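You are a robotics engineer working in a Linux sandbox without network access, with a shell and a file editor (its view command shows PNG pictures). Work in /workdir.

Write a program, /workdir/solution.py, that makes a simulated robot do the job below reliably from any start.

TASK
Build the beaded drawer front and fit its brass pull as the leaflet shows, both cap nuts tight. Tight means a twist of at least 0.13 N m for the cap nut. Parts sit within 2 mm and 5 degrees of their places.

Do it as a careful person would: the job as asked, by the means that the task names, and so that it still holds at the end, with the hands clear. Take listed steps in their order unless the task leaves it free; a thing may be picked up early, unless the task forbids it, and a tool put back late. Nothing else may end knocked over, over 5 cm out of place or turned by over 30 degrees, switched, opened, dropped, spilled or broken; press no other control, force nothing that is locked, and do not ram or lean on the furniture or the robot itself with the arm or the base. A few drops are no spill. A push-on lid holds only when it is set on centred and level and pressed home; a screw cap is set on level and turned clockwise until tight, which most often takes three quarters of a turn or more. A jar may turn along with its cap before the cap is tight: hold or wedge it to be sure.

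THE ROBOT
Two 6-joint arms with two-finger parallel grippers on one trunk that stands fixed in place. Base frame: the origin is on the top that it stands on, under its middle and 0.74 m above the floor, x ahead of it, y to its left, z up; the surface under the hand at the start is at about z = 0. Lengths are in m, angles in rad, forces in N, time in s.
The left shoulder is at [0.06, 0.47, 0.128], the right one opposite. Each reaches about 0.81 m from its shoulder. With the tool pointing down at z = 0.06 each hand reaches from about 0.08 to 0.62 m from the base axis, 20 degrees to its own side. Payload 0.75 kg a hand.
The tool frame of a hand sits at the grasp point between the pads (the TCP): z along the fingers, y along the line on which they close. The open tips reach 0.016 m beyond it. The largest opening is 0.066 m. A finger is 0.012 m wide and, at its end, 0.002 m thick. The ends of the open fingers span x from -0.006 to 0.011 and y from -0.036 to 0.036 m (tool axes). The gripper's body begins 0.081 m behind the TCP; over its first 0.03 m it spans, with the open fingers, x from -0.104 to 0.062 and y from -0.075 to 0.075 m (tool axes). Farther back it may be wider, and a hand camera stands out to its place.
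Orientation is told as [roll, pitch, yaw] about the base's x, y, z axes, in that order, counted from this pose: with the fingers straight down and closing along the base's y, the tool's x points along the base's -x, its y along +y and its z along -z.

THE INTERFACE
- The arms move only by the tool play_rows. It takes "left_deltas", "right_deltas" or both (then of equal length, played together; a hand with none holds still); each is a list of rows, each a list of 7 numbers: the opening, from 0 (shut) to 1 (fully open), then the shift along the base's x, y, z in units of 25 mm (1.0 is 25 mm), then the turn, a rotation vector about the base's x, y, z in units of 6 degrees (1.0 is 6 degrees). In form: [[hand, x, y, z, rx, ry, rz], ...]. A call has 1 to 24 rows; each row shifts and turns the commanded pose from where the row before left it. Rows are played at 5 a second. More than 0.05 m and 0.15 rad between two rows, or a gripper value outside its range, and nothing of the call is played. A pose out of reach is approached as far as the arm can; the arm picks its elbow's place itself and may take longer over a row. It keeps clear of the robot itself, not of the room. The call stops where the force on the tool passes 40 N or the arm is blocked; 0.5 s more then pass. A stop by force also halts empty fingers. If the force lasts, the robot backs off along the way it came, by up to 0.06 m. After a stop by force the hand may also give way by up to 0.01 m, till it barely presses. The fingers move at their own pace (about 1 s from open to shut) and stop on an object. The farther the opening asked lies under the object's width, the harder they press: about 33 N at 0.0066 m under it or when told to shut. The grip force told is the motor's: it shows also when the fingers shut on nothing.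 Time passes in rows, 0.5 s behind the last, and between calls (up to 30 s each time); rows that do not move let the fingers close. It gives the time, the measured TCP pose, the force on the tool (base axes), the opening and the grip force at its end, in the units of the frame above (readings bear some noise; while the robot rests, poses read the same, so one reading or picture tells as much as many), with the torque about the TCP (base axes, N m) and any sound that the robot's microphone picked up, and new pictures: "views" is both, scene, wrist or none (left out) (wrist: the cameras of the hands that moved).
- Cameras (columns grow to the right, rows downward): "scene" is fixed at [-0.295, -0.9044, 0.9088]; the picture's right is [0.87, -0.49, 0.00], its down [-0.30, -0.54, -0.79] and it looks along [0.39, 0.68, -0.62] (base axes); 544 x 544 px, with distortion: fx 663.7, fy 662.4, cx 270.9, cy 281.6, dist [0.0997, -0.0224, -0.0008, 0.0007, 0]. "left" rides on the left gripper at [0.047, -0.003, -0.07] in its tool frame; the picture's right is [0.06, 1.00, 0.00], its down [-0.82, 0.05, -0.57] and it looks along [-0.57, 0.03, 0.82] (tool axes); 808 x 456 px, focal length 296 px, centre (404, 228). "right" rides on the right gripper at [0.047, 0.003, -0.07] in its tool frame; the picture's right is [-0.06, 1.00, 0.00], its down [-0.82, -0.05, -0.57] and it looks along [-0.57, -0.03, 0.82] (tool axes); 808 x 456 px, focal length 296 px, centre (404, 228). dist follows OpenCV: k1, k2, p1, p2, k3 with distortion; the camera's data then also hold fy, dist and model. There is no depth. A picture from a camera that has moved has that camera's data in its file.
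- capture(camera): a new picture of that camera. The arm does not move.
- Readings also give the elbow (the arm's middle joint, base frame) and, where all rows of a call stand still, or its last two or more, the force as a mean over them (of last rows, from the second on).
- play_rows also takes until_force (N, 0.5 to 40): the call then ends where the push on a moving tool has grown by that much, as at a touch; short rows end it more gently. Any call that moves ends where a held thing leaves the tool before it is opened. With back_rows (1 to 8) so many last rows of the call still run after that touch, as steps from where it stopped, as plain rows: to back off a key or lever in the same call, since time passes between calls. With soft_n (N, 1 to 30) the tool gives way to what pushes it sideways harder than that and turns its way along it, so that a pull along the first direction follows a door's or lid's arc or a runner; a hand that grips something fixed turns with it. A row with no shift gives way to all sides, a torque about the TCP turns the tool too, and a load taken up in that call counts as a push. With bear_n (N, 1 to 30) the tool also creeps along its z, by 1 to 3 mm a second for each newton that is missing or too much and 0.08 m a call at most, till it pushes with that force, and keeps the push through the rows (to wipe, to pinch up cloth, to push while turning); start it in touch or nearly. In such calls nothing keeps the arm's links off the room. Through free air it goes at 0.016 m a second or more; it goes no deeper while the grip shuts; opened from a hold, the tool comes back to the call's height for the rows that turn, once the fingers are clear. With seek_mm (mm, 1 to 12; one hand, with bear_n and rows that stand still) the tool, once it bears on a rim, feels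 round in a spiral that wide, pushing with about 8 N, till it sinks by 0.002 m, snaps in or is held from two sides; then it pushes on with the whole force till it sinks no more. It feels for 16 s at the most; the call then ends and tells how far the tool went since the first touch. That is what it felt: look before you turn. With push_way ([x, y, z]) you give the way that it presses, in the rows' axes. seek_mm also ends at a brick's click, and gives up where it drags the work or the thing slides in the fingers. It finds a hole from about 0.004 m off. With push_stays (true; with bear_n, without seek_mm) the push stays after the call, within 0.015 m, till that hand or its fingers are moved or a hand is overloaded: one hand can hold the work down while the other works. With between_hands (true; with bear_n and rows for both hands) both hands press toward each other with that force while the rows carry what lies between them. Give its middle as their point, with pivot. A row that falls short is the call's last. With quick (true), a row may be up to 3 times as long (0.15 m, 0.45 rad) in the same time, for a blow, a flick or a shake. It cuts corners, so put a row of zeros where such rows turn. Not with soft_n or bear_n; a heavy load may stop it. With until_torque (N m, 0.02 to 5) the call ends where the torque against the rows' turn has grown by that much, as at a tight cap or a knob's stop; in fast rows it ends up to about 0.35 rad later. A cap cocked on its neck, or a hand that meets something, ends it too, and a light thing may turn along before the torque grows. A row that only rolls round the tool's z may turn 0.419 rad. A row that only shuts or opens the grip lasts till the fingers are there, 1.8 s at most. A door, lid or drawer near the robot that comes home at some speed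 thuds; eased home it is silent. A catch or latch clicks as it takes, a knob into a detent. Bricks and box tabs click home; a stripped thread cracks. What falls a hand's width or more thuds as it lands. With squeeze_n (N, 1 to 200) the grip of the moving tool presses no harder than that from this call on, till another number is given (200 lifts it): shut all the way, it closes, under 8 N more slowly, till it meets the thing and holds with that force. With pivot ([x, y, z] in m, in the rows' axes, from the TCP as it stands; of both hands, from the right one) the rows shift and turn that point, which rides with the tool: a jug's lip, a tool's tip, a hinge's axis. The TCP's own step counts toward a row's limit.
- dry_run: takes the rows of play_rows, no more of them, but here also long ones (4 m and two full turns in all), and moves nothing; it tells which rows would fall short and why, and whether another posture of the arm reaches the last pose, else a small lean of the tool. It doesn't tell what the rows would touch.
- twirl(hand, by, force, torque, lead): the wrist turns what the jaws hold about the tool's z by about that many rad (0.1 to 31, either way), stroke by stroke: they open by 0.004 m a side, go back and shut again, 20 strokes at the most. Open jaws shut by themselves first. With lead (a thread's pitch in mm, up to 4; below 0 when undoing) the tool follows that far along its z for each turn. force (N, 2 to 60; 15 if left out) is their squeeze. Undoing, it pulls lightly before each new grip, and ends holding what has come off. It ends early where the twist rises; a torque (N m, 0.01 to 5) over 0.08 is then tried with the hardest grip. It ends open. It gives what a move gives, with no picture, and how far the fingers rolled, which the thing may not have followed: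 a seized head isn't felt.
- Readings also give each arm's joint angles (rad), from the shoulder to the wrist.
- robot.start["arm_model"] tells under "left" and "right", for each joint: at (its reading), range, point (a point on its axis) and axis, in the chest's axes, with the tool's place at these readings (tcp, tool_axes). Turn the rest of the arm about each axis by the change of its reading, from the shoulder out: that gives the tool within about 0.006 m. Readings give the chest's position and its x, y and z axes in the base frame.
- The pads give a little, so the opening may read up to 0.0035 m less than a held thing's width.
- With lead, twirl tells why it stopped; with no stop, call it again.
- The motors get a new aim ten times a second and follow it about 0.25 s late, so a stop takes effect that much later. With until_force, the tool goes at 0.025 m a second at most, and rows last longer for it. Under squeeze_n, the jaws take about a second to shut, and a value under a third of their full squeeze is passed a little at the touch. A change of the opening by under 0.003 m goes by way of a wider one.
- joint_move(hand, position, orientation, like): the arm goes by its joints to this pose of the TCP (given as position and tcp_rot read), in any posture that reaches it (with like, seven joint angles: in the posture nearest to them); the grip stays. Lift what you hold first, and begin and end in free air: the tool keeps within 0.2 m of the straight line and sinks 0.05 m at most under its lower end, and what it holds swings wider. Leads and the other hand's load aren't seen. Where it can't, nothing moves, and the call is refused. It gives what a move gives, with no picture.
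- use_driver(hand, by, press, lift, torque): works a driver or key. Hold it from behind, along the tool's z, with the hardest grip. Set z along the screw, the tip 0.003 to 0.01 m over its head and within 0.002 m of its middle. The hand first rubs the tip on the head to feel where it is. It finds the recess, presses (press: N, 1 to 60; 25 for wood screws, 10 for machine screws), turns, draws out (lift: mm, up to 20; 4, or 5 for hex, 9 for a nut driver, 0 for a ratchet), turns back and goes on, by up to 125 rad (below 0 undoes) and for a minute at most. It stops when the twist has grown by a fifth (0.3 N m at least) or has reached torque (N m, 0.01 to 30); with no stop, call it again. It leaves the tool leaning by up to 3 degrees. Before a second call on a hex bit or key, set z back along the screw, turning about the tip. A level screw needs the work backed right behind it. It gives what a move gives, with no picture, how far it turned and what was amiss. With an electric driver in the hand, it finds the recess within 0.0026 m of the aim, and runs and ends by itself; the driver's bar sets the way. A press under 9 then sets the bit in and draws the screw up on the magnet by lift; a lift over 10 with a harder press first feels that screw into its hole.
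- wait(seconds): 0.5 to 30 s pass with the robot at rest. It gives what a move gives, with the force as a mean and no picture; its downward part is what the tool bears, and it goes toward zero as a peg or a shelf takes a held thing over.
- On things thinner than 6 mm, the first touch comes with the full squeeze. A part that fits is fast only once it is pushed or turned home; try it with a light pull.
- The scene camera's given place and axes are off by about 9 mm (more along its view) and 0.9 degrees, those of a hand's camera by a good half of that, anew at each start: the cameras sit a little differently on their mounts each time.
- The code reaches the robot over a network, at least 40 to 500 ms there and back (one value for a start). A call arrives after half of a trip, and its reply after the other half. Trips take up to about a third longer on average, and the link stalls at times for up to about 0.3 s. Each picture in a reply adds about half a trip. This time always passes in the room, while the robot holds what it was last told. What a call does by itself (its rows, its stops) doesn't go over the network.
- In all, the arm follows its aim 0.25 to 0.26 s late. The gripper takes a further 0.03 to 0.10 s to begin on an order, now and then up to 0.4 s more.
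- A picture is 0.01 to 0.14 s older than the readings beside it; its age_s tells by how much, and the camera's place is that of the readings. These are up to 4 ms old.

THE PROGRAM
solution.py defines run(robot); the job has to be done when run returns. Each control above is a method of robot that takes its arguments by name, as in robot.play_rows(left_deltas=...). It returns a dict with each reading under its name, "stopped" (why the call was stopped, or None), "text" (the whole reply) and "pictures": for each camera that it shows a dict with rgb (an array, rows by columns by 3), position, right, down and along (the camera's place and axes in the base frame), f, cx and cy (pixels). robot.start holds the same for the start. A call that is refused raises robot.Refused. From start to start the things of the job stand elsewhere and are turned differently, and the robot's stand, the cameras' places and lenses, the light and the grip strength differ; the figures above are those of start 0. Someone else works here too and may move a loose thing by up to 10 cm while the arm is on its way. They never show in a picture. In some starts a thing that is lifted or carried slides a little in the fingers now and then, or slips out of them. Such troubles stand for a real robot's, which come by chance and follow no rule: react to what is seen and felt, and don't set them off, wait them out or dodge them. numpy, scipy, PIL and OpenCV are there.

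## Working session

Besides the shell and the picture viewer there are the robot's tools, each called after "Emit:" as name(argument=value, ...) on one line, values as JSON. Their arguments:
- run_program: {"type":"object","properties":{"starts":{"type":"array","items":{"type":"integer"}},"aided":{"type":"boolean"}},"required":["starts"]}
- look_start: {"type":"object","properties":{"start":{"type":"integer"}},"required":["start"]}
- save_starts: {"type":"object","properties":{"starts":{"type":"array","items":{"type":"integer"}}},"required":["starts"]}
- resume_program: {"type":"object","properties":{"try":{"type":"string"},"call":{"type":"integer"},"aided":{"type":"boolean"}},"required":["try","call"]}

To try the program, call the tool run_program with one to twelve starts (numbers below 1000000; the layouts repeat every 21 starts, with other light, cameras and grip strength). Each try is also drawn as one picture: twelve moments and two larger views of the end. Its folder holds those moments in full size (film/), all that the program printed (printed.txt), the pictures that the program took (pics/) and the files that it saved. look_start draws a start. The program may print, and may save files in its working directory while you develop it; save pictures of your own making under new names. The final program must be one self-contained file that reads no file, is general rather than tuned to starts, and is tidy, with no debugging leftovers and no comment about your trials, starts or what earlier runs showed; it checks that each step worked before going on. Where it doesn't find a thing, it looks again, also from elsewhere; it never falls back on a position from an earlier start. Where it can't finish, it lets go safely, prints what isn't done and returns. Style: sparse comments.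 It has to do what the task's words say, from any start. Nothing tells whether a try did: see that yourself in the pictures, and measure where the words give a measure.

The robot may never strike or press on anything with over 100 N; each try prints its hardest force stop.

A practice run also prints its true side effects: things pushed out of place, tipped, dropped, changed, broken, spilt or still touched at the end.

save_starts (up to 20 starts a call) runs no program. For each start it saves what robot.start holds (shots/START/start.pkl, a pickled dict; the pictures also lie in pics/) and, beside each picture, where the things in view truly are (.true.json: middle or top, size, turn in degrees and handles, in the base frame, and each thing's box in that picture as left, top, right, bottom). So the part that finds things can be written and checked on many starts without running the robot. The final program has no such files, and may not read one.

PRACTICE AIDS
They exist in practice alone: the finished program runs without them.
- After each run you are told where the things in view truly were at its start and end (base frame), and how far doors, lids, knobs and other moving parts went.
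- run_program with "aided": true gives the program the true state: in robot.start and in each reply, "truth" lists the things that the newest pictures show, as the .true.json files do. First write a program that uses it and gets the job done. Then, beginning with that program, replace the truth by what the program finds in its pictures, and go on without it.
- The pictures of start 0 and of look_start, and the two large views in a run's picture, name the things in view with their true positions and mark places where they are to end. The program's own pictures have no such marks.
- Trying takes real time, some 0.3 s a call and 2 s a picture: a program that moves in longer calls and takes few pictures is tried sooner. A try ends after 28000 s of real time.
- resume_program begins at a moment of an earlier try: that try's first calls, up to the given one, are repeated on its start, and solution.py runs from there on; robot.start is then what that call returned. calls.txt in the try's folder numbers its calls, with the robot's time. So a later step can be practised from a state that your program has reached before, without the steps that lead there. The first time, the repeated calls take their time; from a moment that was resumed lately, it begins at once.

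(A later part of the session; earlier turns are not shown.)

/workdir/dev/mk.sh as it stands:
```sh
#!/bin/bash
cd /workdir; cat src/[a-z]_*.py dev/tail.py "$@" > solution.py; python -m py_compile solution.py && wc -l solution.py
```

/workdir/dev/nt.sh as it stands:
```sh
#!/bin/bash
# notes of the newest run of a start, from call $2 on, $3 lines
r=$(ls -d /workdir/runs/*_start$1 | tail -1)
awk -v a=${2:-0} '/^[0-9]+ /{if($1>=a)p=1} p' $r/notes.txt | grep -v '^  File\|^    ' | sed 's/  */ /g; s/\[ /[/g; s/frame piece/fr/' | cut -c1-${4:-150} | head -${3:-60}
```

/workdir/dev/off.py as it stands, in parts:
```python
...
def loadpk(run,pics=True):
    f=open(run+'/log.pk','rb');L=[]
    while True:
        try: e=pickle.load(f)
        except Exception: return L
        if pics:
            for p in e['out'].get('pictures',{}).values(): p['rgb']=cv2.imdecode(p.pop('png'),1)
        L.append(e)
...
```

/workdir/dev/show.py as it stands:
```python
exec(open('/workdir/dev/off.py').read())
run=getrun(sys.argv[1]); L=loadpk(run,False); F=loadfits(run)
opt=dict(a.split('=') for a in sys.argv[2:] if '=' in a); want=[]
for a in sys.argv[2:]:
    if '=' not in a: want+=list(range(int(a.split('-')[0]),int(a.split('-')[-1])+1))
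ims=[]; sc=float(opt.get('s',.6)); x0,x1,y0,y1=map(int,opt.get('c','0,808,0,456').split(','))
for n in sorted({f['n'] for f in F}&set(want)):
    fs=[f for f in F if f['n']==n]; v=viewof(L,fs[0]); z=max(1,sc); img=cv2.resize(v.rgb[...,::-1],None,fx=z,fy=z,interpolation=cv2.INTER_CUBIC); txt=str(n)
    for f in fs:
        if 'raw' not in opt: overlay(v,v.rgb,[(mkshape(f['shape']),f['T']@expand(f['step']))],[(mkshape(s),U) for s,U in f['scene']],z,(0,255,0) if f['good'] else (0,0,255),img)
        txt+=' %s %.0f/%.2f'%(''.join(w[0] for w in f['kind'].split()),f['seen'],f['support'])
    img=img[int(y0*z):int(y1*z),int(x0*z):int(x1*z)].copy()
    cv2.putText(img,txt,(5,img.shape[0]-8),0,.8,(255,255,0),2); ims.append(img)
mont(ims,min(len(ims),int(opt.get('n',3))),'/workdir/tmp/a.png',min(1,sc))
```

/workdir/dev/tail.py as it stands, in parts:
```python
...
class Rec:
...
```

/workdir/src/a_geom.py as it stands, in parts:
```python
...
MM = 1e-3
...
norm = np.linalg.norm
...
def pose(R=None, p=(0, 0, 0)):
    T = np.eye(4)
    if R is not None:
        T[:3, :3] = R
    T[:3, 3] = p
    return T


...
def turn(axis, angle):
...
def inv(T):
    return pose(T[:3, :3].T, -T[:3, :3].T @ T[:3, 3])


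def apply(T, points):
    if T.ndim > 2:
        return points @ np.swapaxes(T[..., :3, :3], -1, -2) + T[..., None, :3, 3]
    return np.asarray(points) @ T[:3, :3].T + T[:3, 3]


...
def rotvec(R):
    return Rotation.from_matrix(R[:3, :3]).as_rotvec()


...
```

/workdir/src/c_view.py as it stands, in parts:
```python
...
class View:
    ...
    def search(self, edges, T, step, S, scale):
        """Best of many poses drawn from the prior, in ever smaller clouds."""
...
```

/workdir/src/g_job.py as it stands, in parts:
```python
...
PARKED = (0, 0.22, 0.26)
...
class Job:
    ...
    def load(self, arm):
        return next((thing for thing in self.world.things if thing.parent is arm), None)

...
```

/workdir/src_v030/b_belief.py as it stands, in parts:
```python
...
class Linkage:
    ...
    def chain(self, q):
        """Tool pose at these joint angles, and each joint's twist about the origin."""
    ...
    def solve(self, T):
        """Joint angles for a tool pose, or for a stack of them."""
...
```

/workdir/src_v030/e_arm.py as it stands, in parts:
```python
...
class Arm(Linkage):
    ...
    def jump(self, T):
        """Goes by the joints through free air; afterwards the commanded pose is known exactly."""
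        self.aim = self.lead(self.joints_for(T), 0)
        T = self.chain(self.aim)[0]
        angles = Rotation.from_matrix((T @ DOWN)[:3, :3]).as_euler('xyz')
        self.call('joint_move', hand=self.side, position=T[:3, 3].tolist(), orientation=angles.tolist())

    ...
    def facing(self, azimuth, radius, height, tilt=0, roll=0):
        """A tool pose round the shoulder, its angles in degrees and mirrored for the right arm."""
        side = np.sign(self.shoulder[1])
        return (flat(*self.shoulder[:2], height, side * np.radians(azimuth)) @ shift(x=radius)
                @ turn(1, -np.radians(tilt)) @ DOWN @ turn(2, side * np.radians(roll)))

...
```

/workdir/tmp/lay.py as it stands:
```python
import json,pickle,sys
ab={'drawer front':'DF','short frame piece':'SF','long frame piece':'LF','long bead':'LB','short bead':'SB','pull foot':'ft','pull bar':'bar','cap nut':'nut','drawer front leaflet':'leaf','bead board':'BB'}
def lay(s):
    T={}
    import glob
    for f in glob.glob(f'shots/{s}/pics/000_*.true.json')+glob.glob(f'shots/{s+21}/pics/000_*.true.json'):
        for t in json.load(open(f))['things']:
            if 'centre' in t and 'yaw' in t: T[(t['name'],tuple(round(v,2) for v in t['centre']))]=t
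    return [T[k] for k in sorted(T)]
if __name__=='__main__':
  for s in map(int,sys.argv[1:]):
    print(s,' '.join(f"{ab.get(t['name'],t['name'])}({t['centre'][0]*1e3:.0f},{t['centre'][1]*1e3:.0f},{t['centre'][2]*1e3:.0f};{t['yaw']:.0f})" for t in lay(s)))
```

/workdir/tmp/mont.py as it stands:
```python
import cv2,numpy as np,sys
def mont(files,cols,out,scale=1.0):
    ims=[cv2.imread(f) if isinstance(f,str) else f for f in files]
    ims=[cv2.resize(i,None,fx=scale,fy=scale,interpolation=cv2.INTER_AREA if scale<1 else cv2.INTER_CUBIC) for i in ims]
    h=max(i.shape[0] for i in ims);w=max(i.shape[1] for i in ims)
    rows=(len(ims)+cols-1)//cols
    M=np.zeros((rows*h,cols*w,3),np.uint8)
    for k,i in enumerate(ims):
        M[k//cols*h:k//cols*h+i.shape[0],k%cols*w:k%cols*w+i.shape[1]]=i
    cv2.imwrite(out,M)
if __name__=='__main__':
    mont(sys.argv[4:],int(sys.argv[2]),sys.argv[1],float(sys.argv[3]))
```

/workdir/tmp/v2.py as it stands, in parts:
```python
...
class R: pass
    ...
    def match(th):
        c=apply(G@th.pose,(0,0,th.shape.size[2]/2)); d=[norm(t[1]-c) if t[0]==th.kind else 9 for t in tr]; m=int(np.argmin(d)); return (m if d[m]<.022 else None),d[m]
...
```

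View /workdir/tmp/a.png

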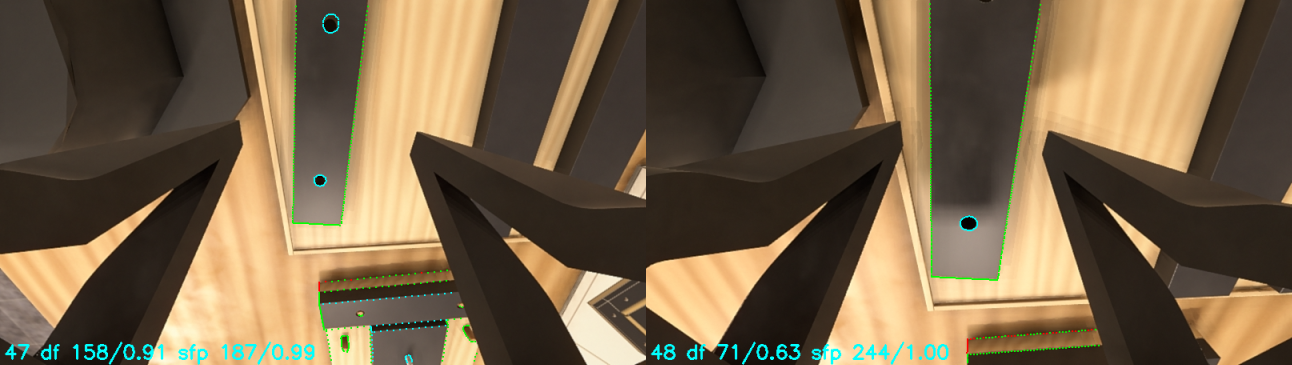

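```bash
cd /workdir; python - <<'E'
exec(open('/workdir/dev/off.py').read())
import re,collections
for r in sorted(glob.glob('runs/03[02]*')+glob.glob('runs/02[3-9]*')):
    c=0
    for e in loadpk(r,False)[1:]:
        o=e['out']; t=[l for l in o['text'].split('\n') if 'reach' in l or 'short' in l or 'body' in l]
        if t:
            c+=1; h='left' if 'left_deltas' in e['kw'] or e['kw'].get('hand')=='left' else 'right'
            if c<(9 if '224' in r else 4): print(r[5:],e['n'],np.round(o[h+'_joint angles'],2).tolist(),t[0][:330])
    if c: print('   total',c)
print([k for k in o if k not in('text',)])
E
```

```text
023_start125 246 [0.52, -0.37, 0.0, 2.58, 0.17, 1.08, 0.6] right hand out of reach, approached as far as the arm can: row 7 (row 7: the arm would meet the robot's body; short by 0.005 m and 0.0 rad)
   total 1
032_start224 48 [0.57, -0.37, 0.0, 2.6, -0.24, 1.05, -1.08] left hand out of reach, approached as far as the arm can: row 7 (row 7: the arm would meet the robot's body; short by 0.004 m and 0.0 rad)
032_start224 49 [0.56, -0.34, 0.0, 2.62, -0.25, 1.0, -1.07] left hand out of reach, approached as far as the arm can: row 4 (row 4: the arm would meet the robot's body; short by 0.003 m and 0.0 rad)
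032_start224 53 [0.56, -0.37, 0.0, 2.59, -0.26, 1.12, -1.07] left hand out of reach, approached as far as the arm can: row 9 (row 9: the arm would meet the robot's body; short by 0.003 m and 0.0 rad)
032_start224 80 [0.56, -0.41, 0.0, 2.59, -0.24, 1.1, -1.08] left hand out of reach, approached as far as the arm can: row 5 (row 5: the arm would meet the robot's body; short by 0.009 m and 0.0 rad)
032_start224 81 [0.57, -0.39, 0.0, 2.6, -0.25, 1.08, -1.06] left hand out of reach, approached as far as the arm can: row 6 (row 6: the arm would meet the robot's body; short by 0.005 m and 0.0 rad)
032_start224 82 [0.57, -0.4, 0.0, 2.6, -0.25, 1.1, -1.06] left hand out of reach, approached as far as the arm can: row 9 (row 9: the arm would meet the robot's body; short by 0.003 m and 0.0 rad)
032_start224 84 [0.56, -0.42, 0.0, 2.58, -0.25, 1.17, -1.06] left hand out of reach, approached as far as the arm can: row 12 (row 12: the arm would meet the robot's body; short by 0.003 m and 0.0 rad)
032_start224 85 [0.56, -0.44, 0.0, 2.56, -0.26, 1.22, -1.05] left hand out of reach, approached as far as the arm can: row 14 (row 14: the arm would meet the robot's body; short by 0.004 m and 0.0 rad)
   total 96
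['stopped', 't', 'left_position', 'left_tcp_rot', 'left_ft_force', 'left_ft_torque', 'left_grip_width', 'left_grasp_force', 'left_joint angles', 'left_elbow', 'right_position', 'right_tcp_rot', 'right_ft_force', 'right_ft_torque', 'right_grip_width', 'right_grasp_force', 'right_joint angles', 'right_elbow', "right joints allow a turn about the tool's z of", 'chest position', 'chest axes', 'pictures']
```

```bash
cd /workdir; cat > dev/r10.py <<'E'
# practice harness: maps the self-collision guard with dry runs
def run(robot):
    job=Job(Rec(robot)); rnd=np.random.default_rng(int(_os.getcwd().split('start')[-1])); out=[]; t0=_tm.time()
    for arm in job.arms: arm.jump(arm.facing(*PARKED))
    for k in range(260):
        arm=job.arms[k%2]; A=arm.chain(arm.aim)[0]
        az=rnd.uniform(-115,45); h=rnd.choice([.02,.03,.05,.08,.12]); roll=rnd.uniform(-150,150); tilt=rnd.choice([0,0,rnd.uniform(-32,32),rnd.uniform(-32,32)])
        grip=rnd.choice([.4,.83])
        if k%5==4:
            p0=np.array([.22,.2*np.sign(arm.shoulder[1]),h]); p1=np.array([rnd.uniform(-.03,.08),rnd.uniform(-.08,.15)*np.sign(arm.shoulder[1]),h])
            R=arm.facing(-80,.3,h,0,roll)@turn(1,np.radians(tilt)); P=[pose(R[:3,:3],p) for p in np.linspace(p0,p1,23)]
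        else: P=[arm.facing(az,r,h,0,roll)@turn(1,np.radians(tilt)) for r in np.linspace(.25,.118,23)]
        mid=arm.chain((arm.aim+arm.solve(P[0]))/2)[0]; Q=[A,mid]+P
        rows=[[float(grip),*((B-A_)[:3,3]/.025).tolist(),*(rotvec(B@inv(A_))/np.radians(6)).tolist()] for A_,B in zip(Q,Q[1:])]
        try: r=robot.dry_run(**{arm.side+'_deltas':rows}); txt=r['text']
        except robot.Refused as e: txt='REFUSED '+str(e)
        out.append(dict(side=arm.side,shoulder=arm.shoulder,P=np.array(P),q=arm.solve(np.array(P)),text=txt,grip=grip,par=(az,h,roll,tilt),trunk=k%5==4))
        if k%20==19: _pk.dump(out,open('probe.pk','wb'))
        if _tm.time()-t0>420: break
    _pk.dump(out,open('probe.pk','wb')); print(len(out),'%.0f s'%(_tm.time()-t0))
E
dev/mk.sh dev/r10.py
```

```text
2156 solution.py
```

Emit:
run_program(starts=[0,1], aided=true)

```text
start 0: the program ran to its end; ended at 62 s after 262 calls; force stops 0; side effects: none; picture: runs/033_start0/film.png
truly, at the start (base frame, m): drawer front middle [0.33, 0.045, 0.031], turned -90.0 degrees; short frame piece middle [0.292, 0.355, 0.013], turned 124.0 degrees; long frame piece middle [0.395, 0.345, 0.013], turned -90.0 degrees; long bead middle [0.451, -0.253, 0.017], turned -86.0 degrees; short bead middle [0.367, -0.198, 0.017], turned -86.0 degrees; pull foot middle [0.19, 0.087, 0.01], turned -89.0 degrees; short frame piece middle [0.126, 0.236, 0.007], turned 98.0 degrees; long frame piece middle [0.465, 0.345, 0.013], turned -90.0 degrees; long bead middle [0.411, -0.256, 0.017], turned -86.0 degrees; short bead middle [0.375, -0.318, 0.017], turned -86.0 degrees; pull foot middle [0.456, -0.01, 0.01], turned -74.0 degrees; pull bar middle [0.313, -0.262, 0.017], turned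 -86.0 degrees; cap nut middle [0.247, -0.295, 0.013], turned -86.0 degrees; cap nut middle [0.251, -0.355, 0.013], turned -86.0 degrees; drawer front leaflet middle [0.623, -0.05, 0.133], turned -87.0 degrees; bead board middle [0.343, -0.26, 0.007], turned -86.0 degrees
truly, at the end (base frame, m): drawer front middle [0.33, 0.045, 0.031], turned -90.0 degrees; short frame piece middle [0.292, 0.355, 0.013], turned 124.0 degrees; long frame piece middle [0.395, 0.345, 0.013], turned -90.0 degrees; long bead middle [0.451, -0.253, 0.017], turned -86.0 degrees; short bead middle [0.367, -0.198, 0.017], turned -86.0 degrees; pull foot middle [0.19, 0.087, 0.01], turned -89.0 degrees; short frame piece middle [0.126, 0.236, 0.007], turned 98.0 degrees; long frame piece middle [0.465, 0.345, 0.013], turned -90.0 degrees; long bead middle [0.411, -0.256, 0.017], turned -86.0 degrees; short bead middle [0.375, -0.318, 0.017], turned -86.0 degrees; pull foot middle [0.456, -0.01, 0.01], turned -74.0 degrees; pull bar middle [0.313, -0.262, 0.017], turned -86.0 degrees; cap nut middle [0.247, -0.295, 0.013], turned -86.0 degrees; cap nut middle [0.251, -0.355, 0.013], turned -86.0 degrees; blue pyjama top middle [0.324, -0.5, 0.029]; fingertip towel middle [0.28, 0.61, 0.023]
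260 152 s

start 1: the program ran to its end; ended at 21 s after 262 calls; force stops 0; side effects: none; picture: runs/033_start1/film.png
truly, at the start (base frame, m): drawer front middle [0.347, -0.041, 0.031], turned -178.0 degrees; short frame piece middle [0.251, 0.258, 0.013], turned -88.0 degrees; long frame piece middle [0.391, 0.263, 0.013], turned -88.0 degrees; long bead middle [0.454, -0.374, 0.017], turned -93.0 degrees; short bead middle [0.378, -0.309, 0.017], turned -93.0 degrees; pull foot middle [0.253, -0.173, 0.01], turned -52.0 degrees; short frame piece middle [0.073, 0.225, 0.007], turned -117.0 degrees; long frame piece middle [0.461, 0.266, 0.013], turned -88.0 degrees; long bead middle [0.414, -0.371, 0.017], turned -93.0 degrees; short bead middle [0.37, -0.429, 0.017], turned -93.0 degrees; pull foot middle [0.448, -0.192, 0.01], turned -72.0 degrees; pull bar middle [0.316, -0.366, 0.017], turned -93.0 degrees; cap nut middle [0.26, -0.405, 0.013], turned -117.0 degrees; cap nut middle [0.243, -0.449, 0.013], turned -93.0 degrees; fingertip towel middle [0.454, 0.479, 0.019]; fingertip towel middle [0.28, 0.51, 0.023]
truly, at the end (base frame, m): drawer front middle [0.347, -0.041, 0.031], turned -178.0 degrees; short frame piece middle [0.251, 0.258, 0.013], turned -88.0 degrees; long frame piece middle [0.391, 0.263, 0.013], turned -88.0 degrees; long bead middle [0.454, -0.374, 0.017], turned -93.0 degrees; short bead middle [0.378, -0.309, 0.017], turned -93.0 degrees; pull foot middle [0.253, -0.173, 0.01], turned -52.0 degrees; short frame piece middle [0.073, 0.225, 0.007], turned -117.0 degrees; long frame piece middle [0.461, 0.266, 0.013], turned -88.0 degrees; long bead middle [0.414, -0.371, 0.017], turned -93.0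 degrees; short bead middle [0.37, -0.429, 0.017], turned -93.0 degrees; pull foot middle [0.448, -0.192, 0.01], turned -72.0 degrees; pull bar middle [0.316, -0.366, 0.017], turned -93.0 degrees; cap nut middle [0.26, -0.405, 0.013], turned -117.0 degrees; cap nut middle [0.243, -0.449, 0.013], turned -93.0 degrees; fingertip towel middle [0.28, 0.51, 0.023]; blue pyjama top middle [0.324, -0.6, 0.029]
260 112 s
```

```bash
cd /workdir; cat > tmp/p1.py <<'E'
exec(open('/workdir/dev/off.py').read())
import re,collections
D=sum((pickle.load(open(f,'rb')) for f in glob.glob('runs/033*/probe.pk')),[])
E
cat > tmp/p2.py <<'E'
exec(open('/workdir/tmp/p1.py').read())
C=collections.Counter(re.sub(r'-?[\d.]+','#',d['text'])[:110] for d in D)
for k,v in C.most_common(10): print(v,repr(k))
for d in D[:3]: print(np.round(d['par'],2),d['text'][:700])
E
python tmp/p2.py
```

```text
133 'every row is in reach'
33 "right hand would fall short: row #, #, #, #, #, #, #, #, # (row #: the arm would meet the robot's body; short "
28 "right hand would fall short: row #, #, #, #, #, # (row #: the arm would meet the robot's body; short by # m an"
28 "left hand would fall short: row #, #, #, #, #, # (row #: the arm would meet the robot's body; short by # m and"
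27 "left hand would fall short: row #, #, #, #, #, #, # (row #: the arm would meet the robot's body; short by # m "
25 "left hand would fall short: row #, #, #, #, #, #, #, # (row #: the arm would meet the robot's body; short by #"
22 "left hand would fall short: row #, #, #, #, #, #, #, #, #, # (row #: the arm would meet the robot's body; shor"
21 "left hand would fall short: row #, #, #, #, #, #, #, #, # (row #: the arm would meet the robot's body; short b"
20 "right hand would fall short: row #, #, #, #, #, #, #, #, #, # (row #: the arm would meet the robot's body; sho"
20 "right hand would fall short: row #, #, #, #, #, #, # (row #: the arm would meet the robot's body; short by # m"
[ -33.1    0.1 -106.8  -12. ] left hand would fall short: row 18, 19, 20, 21, 22, 23, 24 (row 18: the arm would meet the robot's body; short by 0.006 m and 0.0 rad; no clear posture reaches the last pose from here)
[ 17.4   0.1 -27.2 -30.2] right hand would fall short: row 14, 15, 16, 17, 18, 19, 20, 21, 22, 23, 24 (row 14: the arm would meet the robot's body; short by 0.008 m and 0.0 rad; no clear posture reaches the last pose from here)
[-28.9   0.1  86.5   0. ] every row is in reach
```

```bash
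cd /workdir; cat >> tmp/p1.py <<'E'
for d in D:
    m=re.search(r'\(row (\d+): ([^;]*); short by ([\d.]+)',d['text'])
    d['k'],d['why'],d['by']=(int(m[1])-2,m[2],float(m[3])) if m else (None,None,0)
E
cat > tmp/p2.py <<'E'
exec(open('/workdir/tmp/p1.py').read())
print(collections.Counter((d['trunk'],d['why'],d['k'] is not None and d['k']<1) for d in D))
img=np.full((520,1400,3),255,np.uint8)
col={.02:(0,0,255),.03:(0,140,255),.05:(0,180,0),.08:(255,0,0),.12:(0,0,0)}
for g in range(100,260,20): cv2.line(img,(0,int(510-(g-100)*3.2)),(1400,int(510-(g-100)*3.2)),(220,220,220)); cv2.putText(img,str(g),(0,int(510-(g-100)*3.2)),0,.5,(0,0,0))
for d in D:
    az,h,roll,tilt=d['par']
    if d['trunk'] or tilt: continue
    r=105 if d['k'] is None else 250-6*d['k']+min(6,d['by']*1e3)
    cv2.circle(img,(int(700+roll*4.5),int(510-(r-100)*3.2)),5,col[h],-1 if d['grip']>.5 else 1)
cv2.imwrite('tmp/a.png',img)
for d in D:
    if d['trunk'] and d['k'] is not None: print(d['why'][-14:],d['k'],d['P'][max(0,d['k'])][:3,3]*1e3,np.round(d['par'][2:]),end=' | ')
E
python tmp/p2.py
```

```text
Counter({(False, "the arm would meet the robot's body", False): 316, (False, None, False): 100, (True, "the arm would meet the robot's body", False): 71, (True, None, False): 33})
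e robot's body 16 [51.3 59.1 80. ] [-86. -28.] | e robot's body 17 [ 58.8 -58.4  30. ] [-73.  13.] | e robot's body 20 [ 22.2 106.2  20. ] [-86.   0.] | e robot's body 20 [66.  71.3 20. ] [-34.  19.] | e robot's body 17 [97.  -5.4 30. ] [-11.   0.] | e robot's body 15 [49.8 66.5 20. ] [-134.    0.] | e robot's body 17 [ 70.6 -37.6  50. ] [-86. -14.] | e robot's body 18 [ 30.8 -86.4  30. ] [13. -6.] | e robot's body 22 [31.2 51.9 80. ] [-91.  -7.] | e robot's body 17 [ 95.3 -31.8  30. ] [139.  17.] | e robot's body 14 [90.4 25.6 20. ] [112.  19.] | e robot's body 18 [ 77.3 -32.9  50. ] [-19.   0.] | e robot's body 14 [65.9 32.7 30. ] [41.  0.] | e robot's body 20 [ 82.2  -2.3 120. ] [40. 31.] | e robot's body 16 [46.4 84.  20. ] [131.   0.] | e robot's body 17 [81.2 60.5 30. ] [-5.  0.] | e robot's body 17 [64.7  3.1 80. ] [ 90. -10.] | e robot's body 17 [84.2 -5.3 20. ] [66.  0.] | e robot's body 18 [78.1  4.6 30. ] [-110.    0.] | e robot's body 16 [59.4 28.6 20. ] [106. -22.] | e robot's body 18 [74.7  7.5 50. ] [55.  6.] | e robot's body 21 [ 29.1 -64.7  80. ] [93.  0.] | e robot's body 19 [ 54.7 -29.7  20. ] [-74.  31.] | e robot's body 22 [ -8.1 -48.9 120. ] [6. 0.] | e robot's body 19 [25.9 71.  80. ] [-66.  16.] | e robot's body 14 [129.5 -66.  120. ] [80. 26.] | e robot's body 19 [ 98.1 -24.5  20. ] [22.  0.] | e robot's body 21 [73.1 26.2 50. ] [-56.  22.] | e robot's body 17 [ 52.7  10.  120. ] [29.  0.] | e robot's body 22 [34.4 89.7 30. ] [-54.   0.] | e robot's body 22 [-29.6 -71.9  80. ] [ 48. -22.] | e robot's body 16 [97.  13.8 20. ] [-39.   0.] | e robot's body 22 [-3.6 95.6 20. ] [-106.   19.] | e robot's body 21 [86.  11.1 30. ] [111. -10.] | e robot's body 22 [45.4 69.6 50. ] [35. -7.] | e robot's body 18 [ 87.1 -14.3  30. ] [-132.  -22.] | e robot's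 body 16 [ 45.6 -93.2  80. ] [63. -3.] | e robot's body 17 [57.6 57.8 30. ] [90. 19.] | e robot's body 20 [ 35.6 -34.1  80. ] [-122.    0.] | e robot's body 21 [ -9.6  85.6 120. ] [109.   0.] | e robot's body 21 [ 43.3 -85.6  30. ] [-32.   0.] | e robot's body 18 [100.5   1.5  30. ] [6. 0.] | e robot's body 16 [55.5 -8.9 80. ] [-93.   0.] | e robot's body 21 [-10.1 124.9 120. ] [20.  0.] | e robot's body 20 [49.5 76.9 20. ] [-71.  23.] | e robot's body 12 [ 88.7 -87.8  20. ] [71.  6.] | e robot's body 17 [ 39.  116.7  20. ] [37.  0.] | e robot's body 14 [ 74.  -68.1  30. ] [-15.   0.] | e robot's body 17 [ 45.5  86.1 120. ] [-141.  -30.] | e robot's body 18 [104.3  49.1  20. ] [69.  0.] | e robot's body 15 [77.5 42.2 50. ] [-41.  10.] | e robot's body 17 [ 81.6 -21.4  50. ] [23.  0.] | e robot's body 16 [61.9 68.1 50. ] [-63.   0.] | e robot's body 9 [121.3 -95.4  20. ] [54. 13.] | e robot's body 17 [ 74.2 120.8  20. ] [54.  8.] | e robot's body 22 [ 61.1 -34.1 120. ] [-35. -21.] | e robot's body 14 [ 62.3 -56.4  50. ] [-70.   0.] | e robot's body 21 [14.1 98.8 30. ] [-48.   0.] | e robot's body 16 [100.9  60.6  30. ] [77.  3.] | e robot's body 19 [ 28.8 -86.6 120. ] [91. 26.] | e robot's body 16 [42.7 36.  80. ] [9. 0.] | e robot's body 12 [ 95.4 -81.1  20. ] [19. 30.] | e robot's body 18 [ 74.6  39.3 120. ] [85.  0.] | e robot's body 15 [67.4  9.8 20. ] [-125.    0.] | e robot's body 17 [ 37.5 -65.2  20. ] [-142.    0.] | e robot's body 19 [96.3 45.9 20. ] [-6.  0.] | e robot's body 21 [   0.6 -116.    20. ] [2. 0.] | e robot's body 16 [84.2 18.4 30. ] [108.   0.] | e robot's body 21 [ 21.2 -77.5 120. ] [-22.  19.] | e robot's body 13 [75.7 37.7 50. ] [-34.  10.] | e robot's body 17 [ 60.5 -41.6  20. ] [ 54. -18.] | 
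```

View /workdir/tmp/a.png

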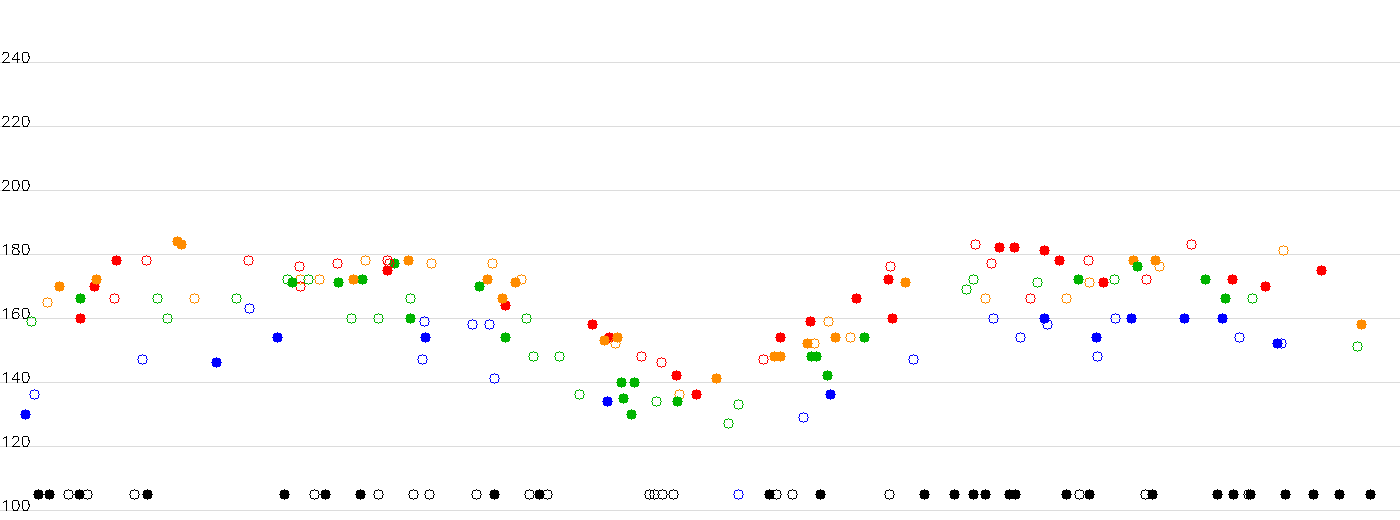

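```bash
cd /workdir; cat > tmp/p2.py <<'E'
exec(open('/workdir/tmp/p1.py').read())
from scipy.optimize import least_squares
def bd(d):
    if d['k'] is None: return d['P'][-1]
    k=d['k']; s=norm((d['P'][1]-d['P'][0])[:3,3]); f=min(1,d['by']/s); return d['P'][k]*(1-f)+d['P'][k-1]*f
def pts(v): return np.array([(v[0],v[1],v[2]),(v[0],-v[1],v[2]),(v[3],0,v[4]),(v[5],0,v[6])])*MM
def clear(v,T,c,R,H):
    P=apply(T,pts(v)); return (np.hypot(norm(P[...,:2]-c[:,None],axis=-1),np.maximum(0,P[...,2]-H*MM)).min(1)/MM-R)
B=np.array([bd(d) for d in D]); free=np.array([d['k'] is None for d in D]); tr=np.array([d['trunk'] for d in D]); c=np.array([d['shoulder'][:2] for d in D])*~tr[:,None]
def res(v):
    r=np.where(tr,clear(v,B,c,v[9],v[10]),clear(v,B,c,v[7],v[8])); return np.where(free,np.minimum(r,0),r)
best=min((least_squares(res,np.array([0,60,-85,60,-70,-40,-90,110,120,60,300])+np.random.randn(11)*15,loss='soft_l1',f_scale=4) for _ in range(12)),key=lambda s:s.cost)
r=res(best.x); print(best.x)
for m,n in((~tr&~free,'base'),(tr&~free,'trunk'),(free,'free')): print(n,np.percentile(r[m],[0,5,25,50,75,95,100]))
for name,v in dict(simple=[0,70,-85,50,-85,0,-85,105,115,50,300]).items():
    f=lambda w:res(np.r_[0,w[0],-81,w[1],-81,0,-81,w[2:]]); s=least_squares(f,[60,50,110,120,60,300],loss='soft_l1',f_scale=4); r=f(s.x); print(s.x)
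    for m,n in((~tr&~free,'base'),(tr&~free,'trunk'),(free,'free')): print(n,np.percentile(r[m],[0,5,25,50,75,95,100]))
E
python tmp/p2.py
```

```text
[   0.1  -35.3  -39.9   -6.9  -16.5 -184.1 -129.4  147.    37.6   68.   325.9]
base [-15.1  -9.6  -3.5   0.3   4.3   9.8  25.2]
trunk [-36.5 -20.8  -6.2   1.2   7.5  22.1  27. ]
free [-18.3  -6.    0.    0.    0.    0.    0. ]
[ 35.1 -32.  151.1  67.1  67.8 300. ]
base [-21.4 -11.7  -4.5   0.1   6.   15.2  44.5]
trunk [-45.8 -30.1 -10.4   3.7  12.2  29.5  45.4]
free [-31.5  -8.7   0.    0.    0.    0.    0. ]
```

```bash
cd /workdir; dev/nt.sh 232 52 52 130; echo ...; dev/nt.sh 232 330 50 130
```

```text
52 t 159 cpu 67 -----
52 pick short fr left cost 2.3 [81.3 231.5 5.5] tilt -30 x 0 
 grasp [0.4 -0. -0.4 -0.3 1.9 -0.3]
59 put True [478.5 -43.4 12.1] w 39.3
 look 0.99 1.00 [-0.2 -0. 6.9]
 look 1.00 0.90 [-0.2 -0. 6.8]
 look 1.00 0.73 [-0.2 -0. 6.8]
 hover [-1.1 -0.1 0.3 0.1 3.8 1.5] sd [0.3 0.2 0.4 5.4 2.9 1.8]
 first [-0.6 -1. -0.9 -1.5 -2.1 2.4]
 push [-0. -0.7 10.7 -3.2 -8. 1.4] 2
 push [0.2 -0.5 0.7 -6. -0.5 1.9] 2
 placed True [0. -0.6 0.1 -17.2 -3.1 -1.4] 0.8 0.7
73 t 213 cpu 69 -----
73 pick long fr left cost 0.2 [469.5 259.5 6.7] tilt 0 x 0 
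 grasp [0.6 0. 0.1 -0.6 0.7 -0. ]
80 put True [347.4 24.7 12.2] w 39.2
 look 0.96 0.99 [-1.2 -0. 4.3]
 look 1.00 0.94 [-1.1 -0. 4.2]
 look 0.92 0.87 [-1. -0. 4.1]
 hover [-0.1 -0.2 0.8 -0.9 0.2 -1. ] sd [0.5 0.2 0.4 7.7 3.7 2.2]
 first [-1. 0.9 -0.6 2.3 2. 0.4]
 push [-1.2 1.4 13.5 2.2 0.1 0.7] 2
 push [-1.3 2.2 13.5 -0. -1.9 -1. ] 1
 push [-2.6 4.1 13.3 0.9 2.1 -3.7] 0
 look 1.00 0.89 [-0.9 -0. 4. ]
 look 0.99 0.93 [-0.6 -0. 3.9]
 hover [1.4 1.2 1.1 4.9 -1.8 -0.3] sd [0.5 0.2 0.4 6.7 3.2 2.1]
 first [0. 1. -0.6 -2. 1.1 -1.2]
 push [-0.8 2.4 13.3 0.2 7.1 -2.2] 2
 push [-0.7 1.8 13.2 -4.6 11.1 -3.6] 1
 push [-2.1 3.2 13.3 -4.4 23. -8.8] 0
 look 0.99 0.92 [-0.8 -0. 3.7]
 look 0.92 0.68 [-0.8 -0. 3.8]
 hover [-1. 1.1 0. 4.6 1.8 -1.2] sd [0.5 0.3 0.4 6.8 3.5 2. ]
 first [0.2 -0.3 -0.6 -5.6 -3.1 -3.7]
 push [-0.4 1.1 13.4 -0.6 -1.2 -3.6] 2
 push [-1.4 2.4 13.2 -0.7 5.7 -9.7] 1
 push [-1.7 2. 13.1 -7.9 8.9 -14.7] 0
 look 1.00 0.85 [-0.8 -0. 3.6]
 look 0.91 0.91 [-0.8 -0. 3.6]
 hover [0.1 0.2 1.1 2.9 0.5 -1.1] sd [0.4 0.2 0.4 6.9 3.7 2. ]
 first [-0.9 1.6 -0.6 4. 2.3 -1.7]
 push [-0.6 1. 13.4 1. 0.4 -1.6] 2
 push [-0.9 1.9 13.4 5.9 4.2 -4.8] 1
 push [0.4 1.9 13.3 -1.3 8.3 -14. ] 0
121 TROUBLE the long fr does not go in 
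129 t 341 cpu 76 -----
129 put True [347.4 24.8 12.2] w 39.2
 look 0.98 0.97 [-1.2 -0. 3.8]
 look 0.98 0.94 [-1.1 -0. 3.6]
 look 0.92 0.87 [-1. -0. 3.6]
 hover [0.5 0.3 0.5 0.5 -3.6 -3.9] sd [0.5 0.3 0.4 6.5 3.5 2.1]
...
330 pick long fr left cost 0.2 [307.1 103.2 0.2] tilt 0 x 0 
 grasp [-0.4 -0. -0. 1. 0.4 -0. ]
335 put True [348.1 24.8 12.3] w 39.2
 look 0.93 1.00 [-0.1 -0. 4.2]
 look 0.98 0.97 [0.2 -0. 4.1]
 look 0.93 0.90 [0.3 -0. 4.1]
 hover [0.2 0.2 -0.2 1.1 0.4 -0.1] sd [0.5 0.3 0.4 8.8 3.8 2.1]
 first [-0.7 1. -0.7 0. 0.3 -0.4]
 push [-1. 1.5 13. 0.2 2.3 -0.5] 2
 push [-1.6 2.6 13.1 -3.6 5.4 -0.3] 1
 push [-1.8 2.5 13.1 -10.2 7.5 1.7] 0
 look 1.00 0.87 [0.4 -0. 4. ]
 look 0.99 0.89 [0.4 -0. 4. ]
 hover [-1.1 0.5 1.3 4.8 2. 2.5] sd [0.4 0.3 0.4 8.1 3.5 2.2]
 first [-0.4 0.6 -0.7 0.8 -3. 1.9]
 push [-0.8 0.8 12.9 0.8 -2. 1.9] 2
 push [-1.1 1.1 12.9 0.8 -2. 2. ] 1
 push [-1.9 1.9 12.8 0.8 6.9 -3.4] 0
 look 1.00 0.75 [0.4 -0.1 3.8]
 look 0.93 0.69 [0.4 -0.1 3.8]
 hover [0.1 0.1 -0.6 0.2 0.8 0.7] sd [0.4 0.2 0.4 8.1 3.6 2. ]
 first [-0.9 1.1 -0.7 2.2 2.7 0.2]
 push [-1. 0.9 13.3 -1.7 2.7 0.3] 2
 push [-1.6 2.6 13.1 -3.8 10.7 -6.7] 1
 push [-0.6 3.6 10.6 -17.8 15. -16.9] 0
 push [-0.3 2.9 -0.5 5.9 9.7 -5.6] 0
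 placed True [0.2 0.8 1. 13.8 -2.6 -5.4] 1.4 1.5
368 t 931 cpu 109 -----
368 pick long fr right cost 0.2 [107.7 51. -0.2] tilt 0 x 0 
 grasp [0.3 0. 0.5 -0.4 -0.2 0.1]
376 put True [350.3 -115.1 12.1] w 39.2
 look 0.98 0.87 [0.1 0. 3.5]
 look 0.98 0.50 [0.2 0. 3.4]
 look 0.93 0.54 [0.2 0. 3.4]
 hover [-0.1 0.1 -0. 2.2 -0.5 -2.6] sd [0.7 0.6 0.7 8. 3.9 3.2]
 first [-0.1 -0.3 0.1 1.1 -2.6 -1.6]
 push [-1.5 -1.3 13.8 -3.7 4.6 1.5] 2
 push [-1.8 -2.4 13.4 -4.8 6.5 6.6] 1
 push [-2.6 -3.3 13.7 -2.7 13.4 15.5] 0
 look 0.97 0.86 [0.1 0.1 3.3]
 look 0.93 0.58 [0.1 0.1 3.3]
 hover [-0.5 -0.5 0.8 -3.2 3.5 -0.9] sd [0.5 0.3 0.5 7.4 3.7 2.3]
 first [-0.6 -1.3 -0.2 -3.3 1.5 -0.9]
 push [-0.4 -0.5 13.3 2.5 -1.7 1. ] 2
 push [1. -0.6 12.1 5.3 -5.9 4.9] 1
 push [-0.7 -2. 10. 5.7 3.3 6.8] 0
 push [-0.7 -1.3 -0.3 -8.4 3.7 2.3] 0
 placed True [1.8 0.1 -0.3 -13.9 2.3 3.2] 0.7 0.8
404 t 1024 cpu 113 -----
404 pick long bead right cost 0.1 [449.4 -379.9 6.1] tilt 0 x 0 
```

```bash
cd /workdir; python dev/show.py 232 81-84 s=1 n=2
```

```text
(no output)
```

View /workdir/tmp/a.png

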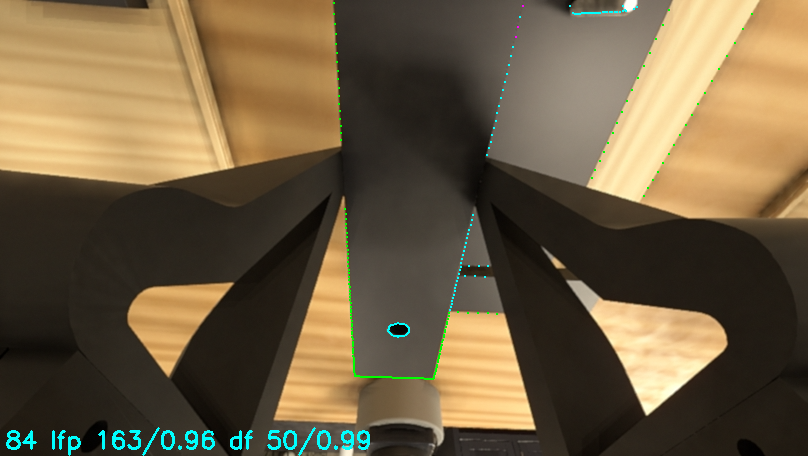

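```bash
cd /workdir; python dev/show.py 232 85-87 s=1 n=2; sed -n '80,96p' runs/032_start232/calls.txt | tr '\n' ';'
```

```text
80 232.7 s play_rows;81 234.6 s play_rows;82 240.6 s play_rows;83 246.3 s play_rows;84 251.4 s play_rows;85 254.6 s play_rows;86 256.3 s play_rows;87 258.6 s play_rows;88 261.8 s play_rows;89 265.0 s play_rows;90 268.6 s play_rows;91 270.0 s play_rows;92 271.4 s play_rows;93 273.1 s play_rows;94 274.6 s play_rows;95 275.7 s play_rows;96 277.7 s play_rows;
```

View /workdir/tmp/a.png

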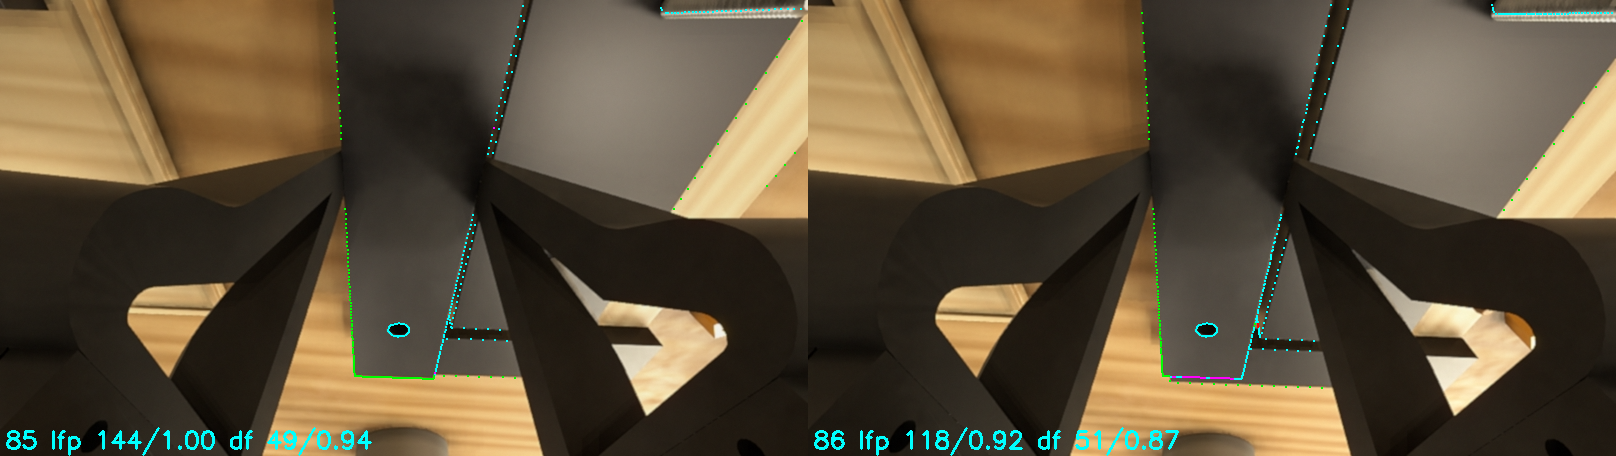

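```bash
cd /workdir; cat > tmp/q1.py <<'E'
import glob,re,sys,numpy as np
kind=sys.argv[1]
for r in sorted(glob.glob('runs/03[02]*')):
    cur=None; 
    for l in open(r+'/notes.txt'):
        m=re.match(r'(\d+) pick (.*) (left|right)',l)
        v=lambda:np.array(re.search(r'\[(.*?)\]',l)[1].split(),float)
        if m: cur=dict(k=m[2],n=m[1],side=m[3][0],seq=[],last=None,first=None) 
        elif cur and cur['k']==kind:
            s=l.strip()
            if s.startswith('hover'): cur['seq'].append(0); 
            elif s.startswith('first'): cur['first']=v(); cur.setdefault('f0',v())
            elif s.startswith('push'): cur['last']=v(); cur['seq'][-1]=3-int(s.split()[-1])
            elif s.startswith('placed') and cur['last'] is not None:
                print(r[-3:],cur['n'].rjust(3),cur['side'],''.join(map(str,cur['seq'])).ljust(9),'f0',cur['f0'][:3],'first',cur['first'][:2],'last',cur['last'][[0,1,5]],'placed',v()[:2]); cur=None
E
python tmp/q1.py 'long frame piece' | sed 's/  */ /g'
```

```text
210 71 l 1 f0 [1.1 0.8 0.5] first [1.1 0.8] last [ 0.8 0.1 -3.1] placed [ 0.9 -0.5]
210 118 l 33 f0 [-1.4 -1.8 0.3] first [-0.6 -0.8] last [ 0.5 -1.5 -0.8] placed [ 0.7 -0.3]
214 85 l 0 f0 [-0.3 0. -5.1] first [-0.3 0. ] last [ 0.3 0.4 -0.1] placed [ 0.5 -0.3]
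214 108 l 31 f0 [0.1 0.1 0.4] first [-1.8 -2.1] last [-0.8 -2. 1.4] placed [-1. -0.9]
215 104 l 0 f0 [ 1. -0. -1.8] first [ 1. -0.] last [0.7 0.7 1.5] placed [-0.5 0.2]
215 123 l 3332 f0 [-0.9 -0.4 1.1] first [ 0.1 -0.2] last [ 0.7 -1.2 2.5] placed [ 0.8 -0.4]
217 77 l 0 f0 [ 1.1 0.1 -2.8] first [1.1 0.1] last [1.1 0. 0.4] placed [-0.2 -0.1]
217 99 l 32 f0 [-0.8 -1.9 -1.1] first [-2.4 -2.1] last [ 0.3 -1.2 2. ] placed [ 1.9 -0.5]
218 72 l 1 f0 [ 1.1 0.4 -1.2] first [1.1 0.4] last [0.4 0.4 0.6] placed [1. 0.2]
218 94 l 2 f0 [-0. -0.4 -0.5] first [-0. -0.4] last [-0.1 -1.7 4.5] placed [-0.2 -0.6]
219 72 l 1 f0 [ 0.5 0.9 -1.7] first [0.5 0.9] last [ 0.9 -0.2 -0.5] placed [-0.3 -0.3]
219 94 l 1 f0 [ 0.3 0.7 -1.5] first [0.3 0.7] last [ 1. -0. 1.9] placed [-0.4 -0.5]
221 81 l 3 f0 [-1.6 1.1 -0.1] first [-1.6 1.1] last [-0. 0.5 -2. ] placed [ 2.2 -0.1]
221 103 l 31 f0 [-0.5 1.1 -0.8] first [-1.4 1.4] last [ 0.8 1.1 -0.7] placed [0.8 0.2]
222 74 l 0 f0 [ 0.6 0.1 -3.9] first [0.6 0.1] last [ 0.7 -0.1 -3.1] placed [-0.7 -0.2]
222 96 l 3333 f0 [-0.9 -1.3 0.3] first [-0.7 -0.5] last [ 0.1 -1.7 -2.1] placed [ 0.7 -0.7]
223 72 l 2 f0 [ 0.3 -1.2 -0.1] first [ 0.3 -1.2] last [ 1.3 -0.6 -4. ] placed [1.8 0.2]
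223 92 l 31 f0 [-0. 1.2 -0.6] first [-0.8 0.4] last [ 0.3 0.2 -2. ] placed [0.6 0.2]
225 65 l 3 f0 [-0.6 0.3 -0.6] first [-0.6 0.3] last [0.3 1.7 1.4] placed [0.5 0.1]
225 91 l 1 f0 [ 0.2 -1. -1. ] first [ 0.2 -1. ] last [ 1.4 -0.1 1.9] placed [1.1 0.2]
227 69 l 0 f0 [-0.3 -0.6 -4.8] first [-0.3 -0.6] last [ 0.2 -0. 0.6] placed [-1.1 0.2]
227 86 l 1 f0 [ 0.4 1.3 -1.4] first [0.4 1.3] last [ 1. -0.8 3.5] placed [ 0.7 -0.4]
228 92 l 2 f0 [-0.2 0.4 -0.6] first [-0.2 0.4] last [ 0.4 0.2 -0.1] placed [0.7 0. ]
228 113 l 0 f0 [ 1.2 -0.8 -2.5] first [ 1.2 -0.8] last [ 1.4 -0.1 1.6] placed [ 0.2 -0. ]
229 90 l 1 f0 [ 0.5 -0.1 -0.8] first [ 0.5 -0.1] last [ 1.1 0.5 -3.5] placed [1. 0.4]
229 109 l 3 f0 [-1.5 0.8 -0.9] first [-1.5 0.8] last [ 0.3 -0.4 -1.5] placed [-0.1 -0.4]
232 330 l 333 f0 [-0.7 1. -0.7] first [-0.9 1.1] last [-0.3 2.9 -5.6] placed [0.2 0.8]
232 368 r 33 f0 [-0.1 -0.3 0.1] first [-0.6 -1.3] last [-0.7 -1.3 2.3] placed [1.8 0.1]
```

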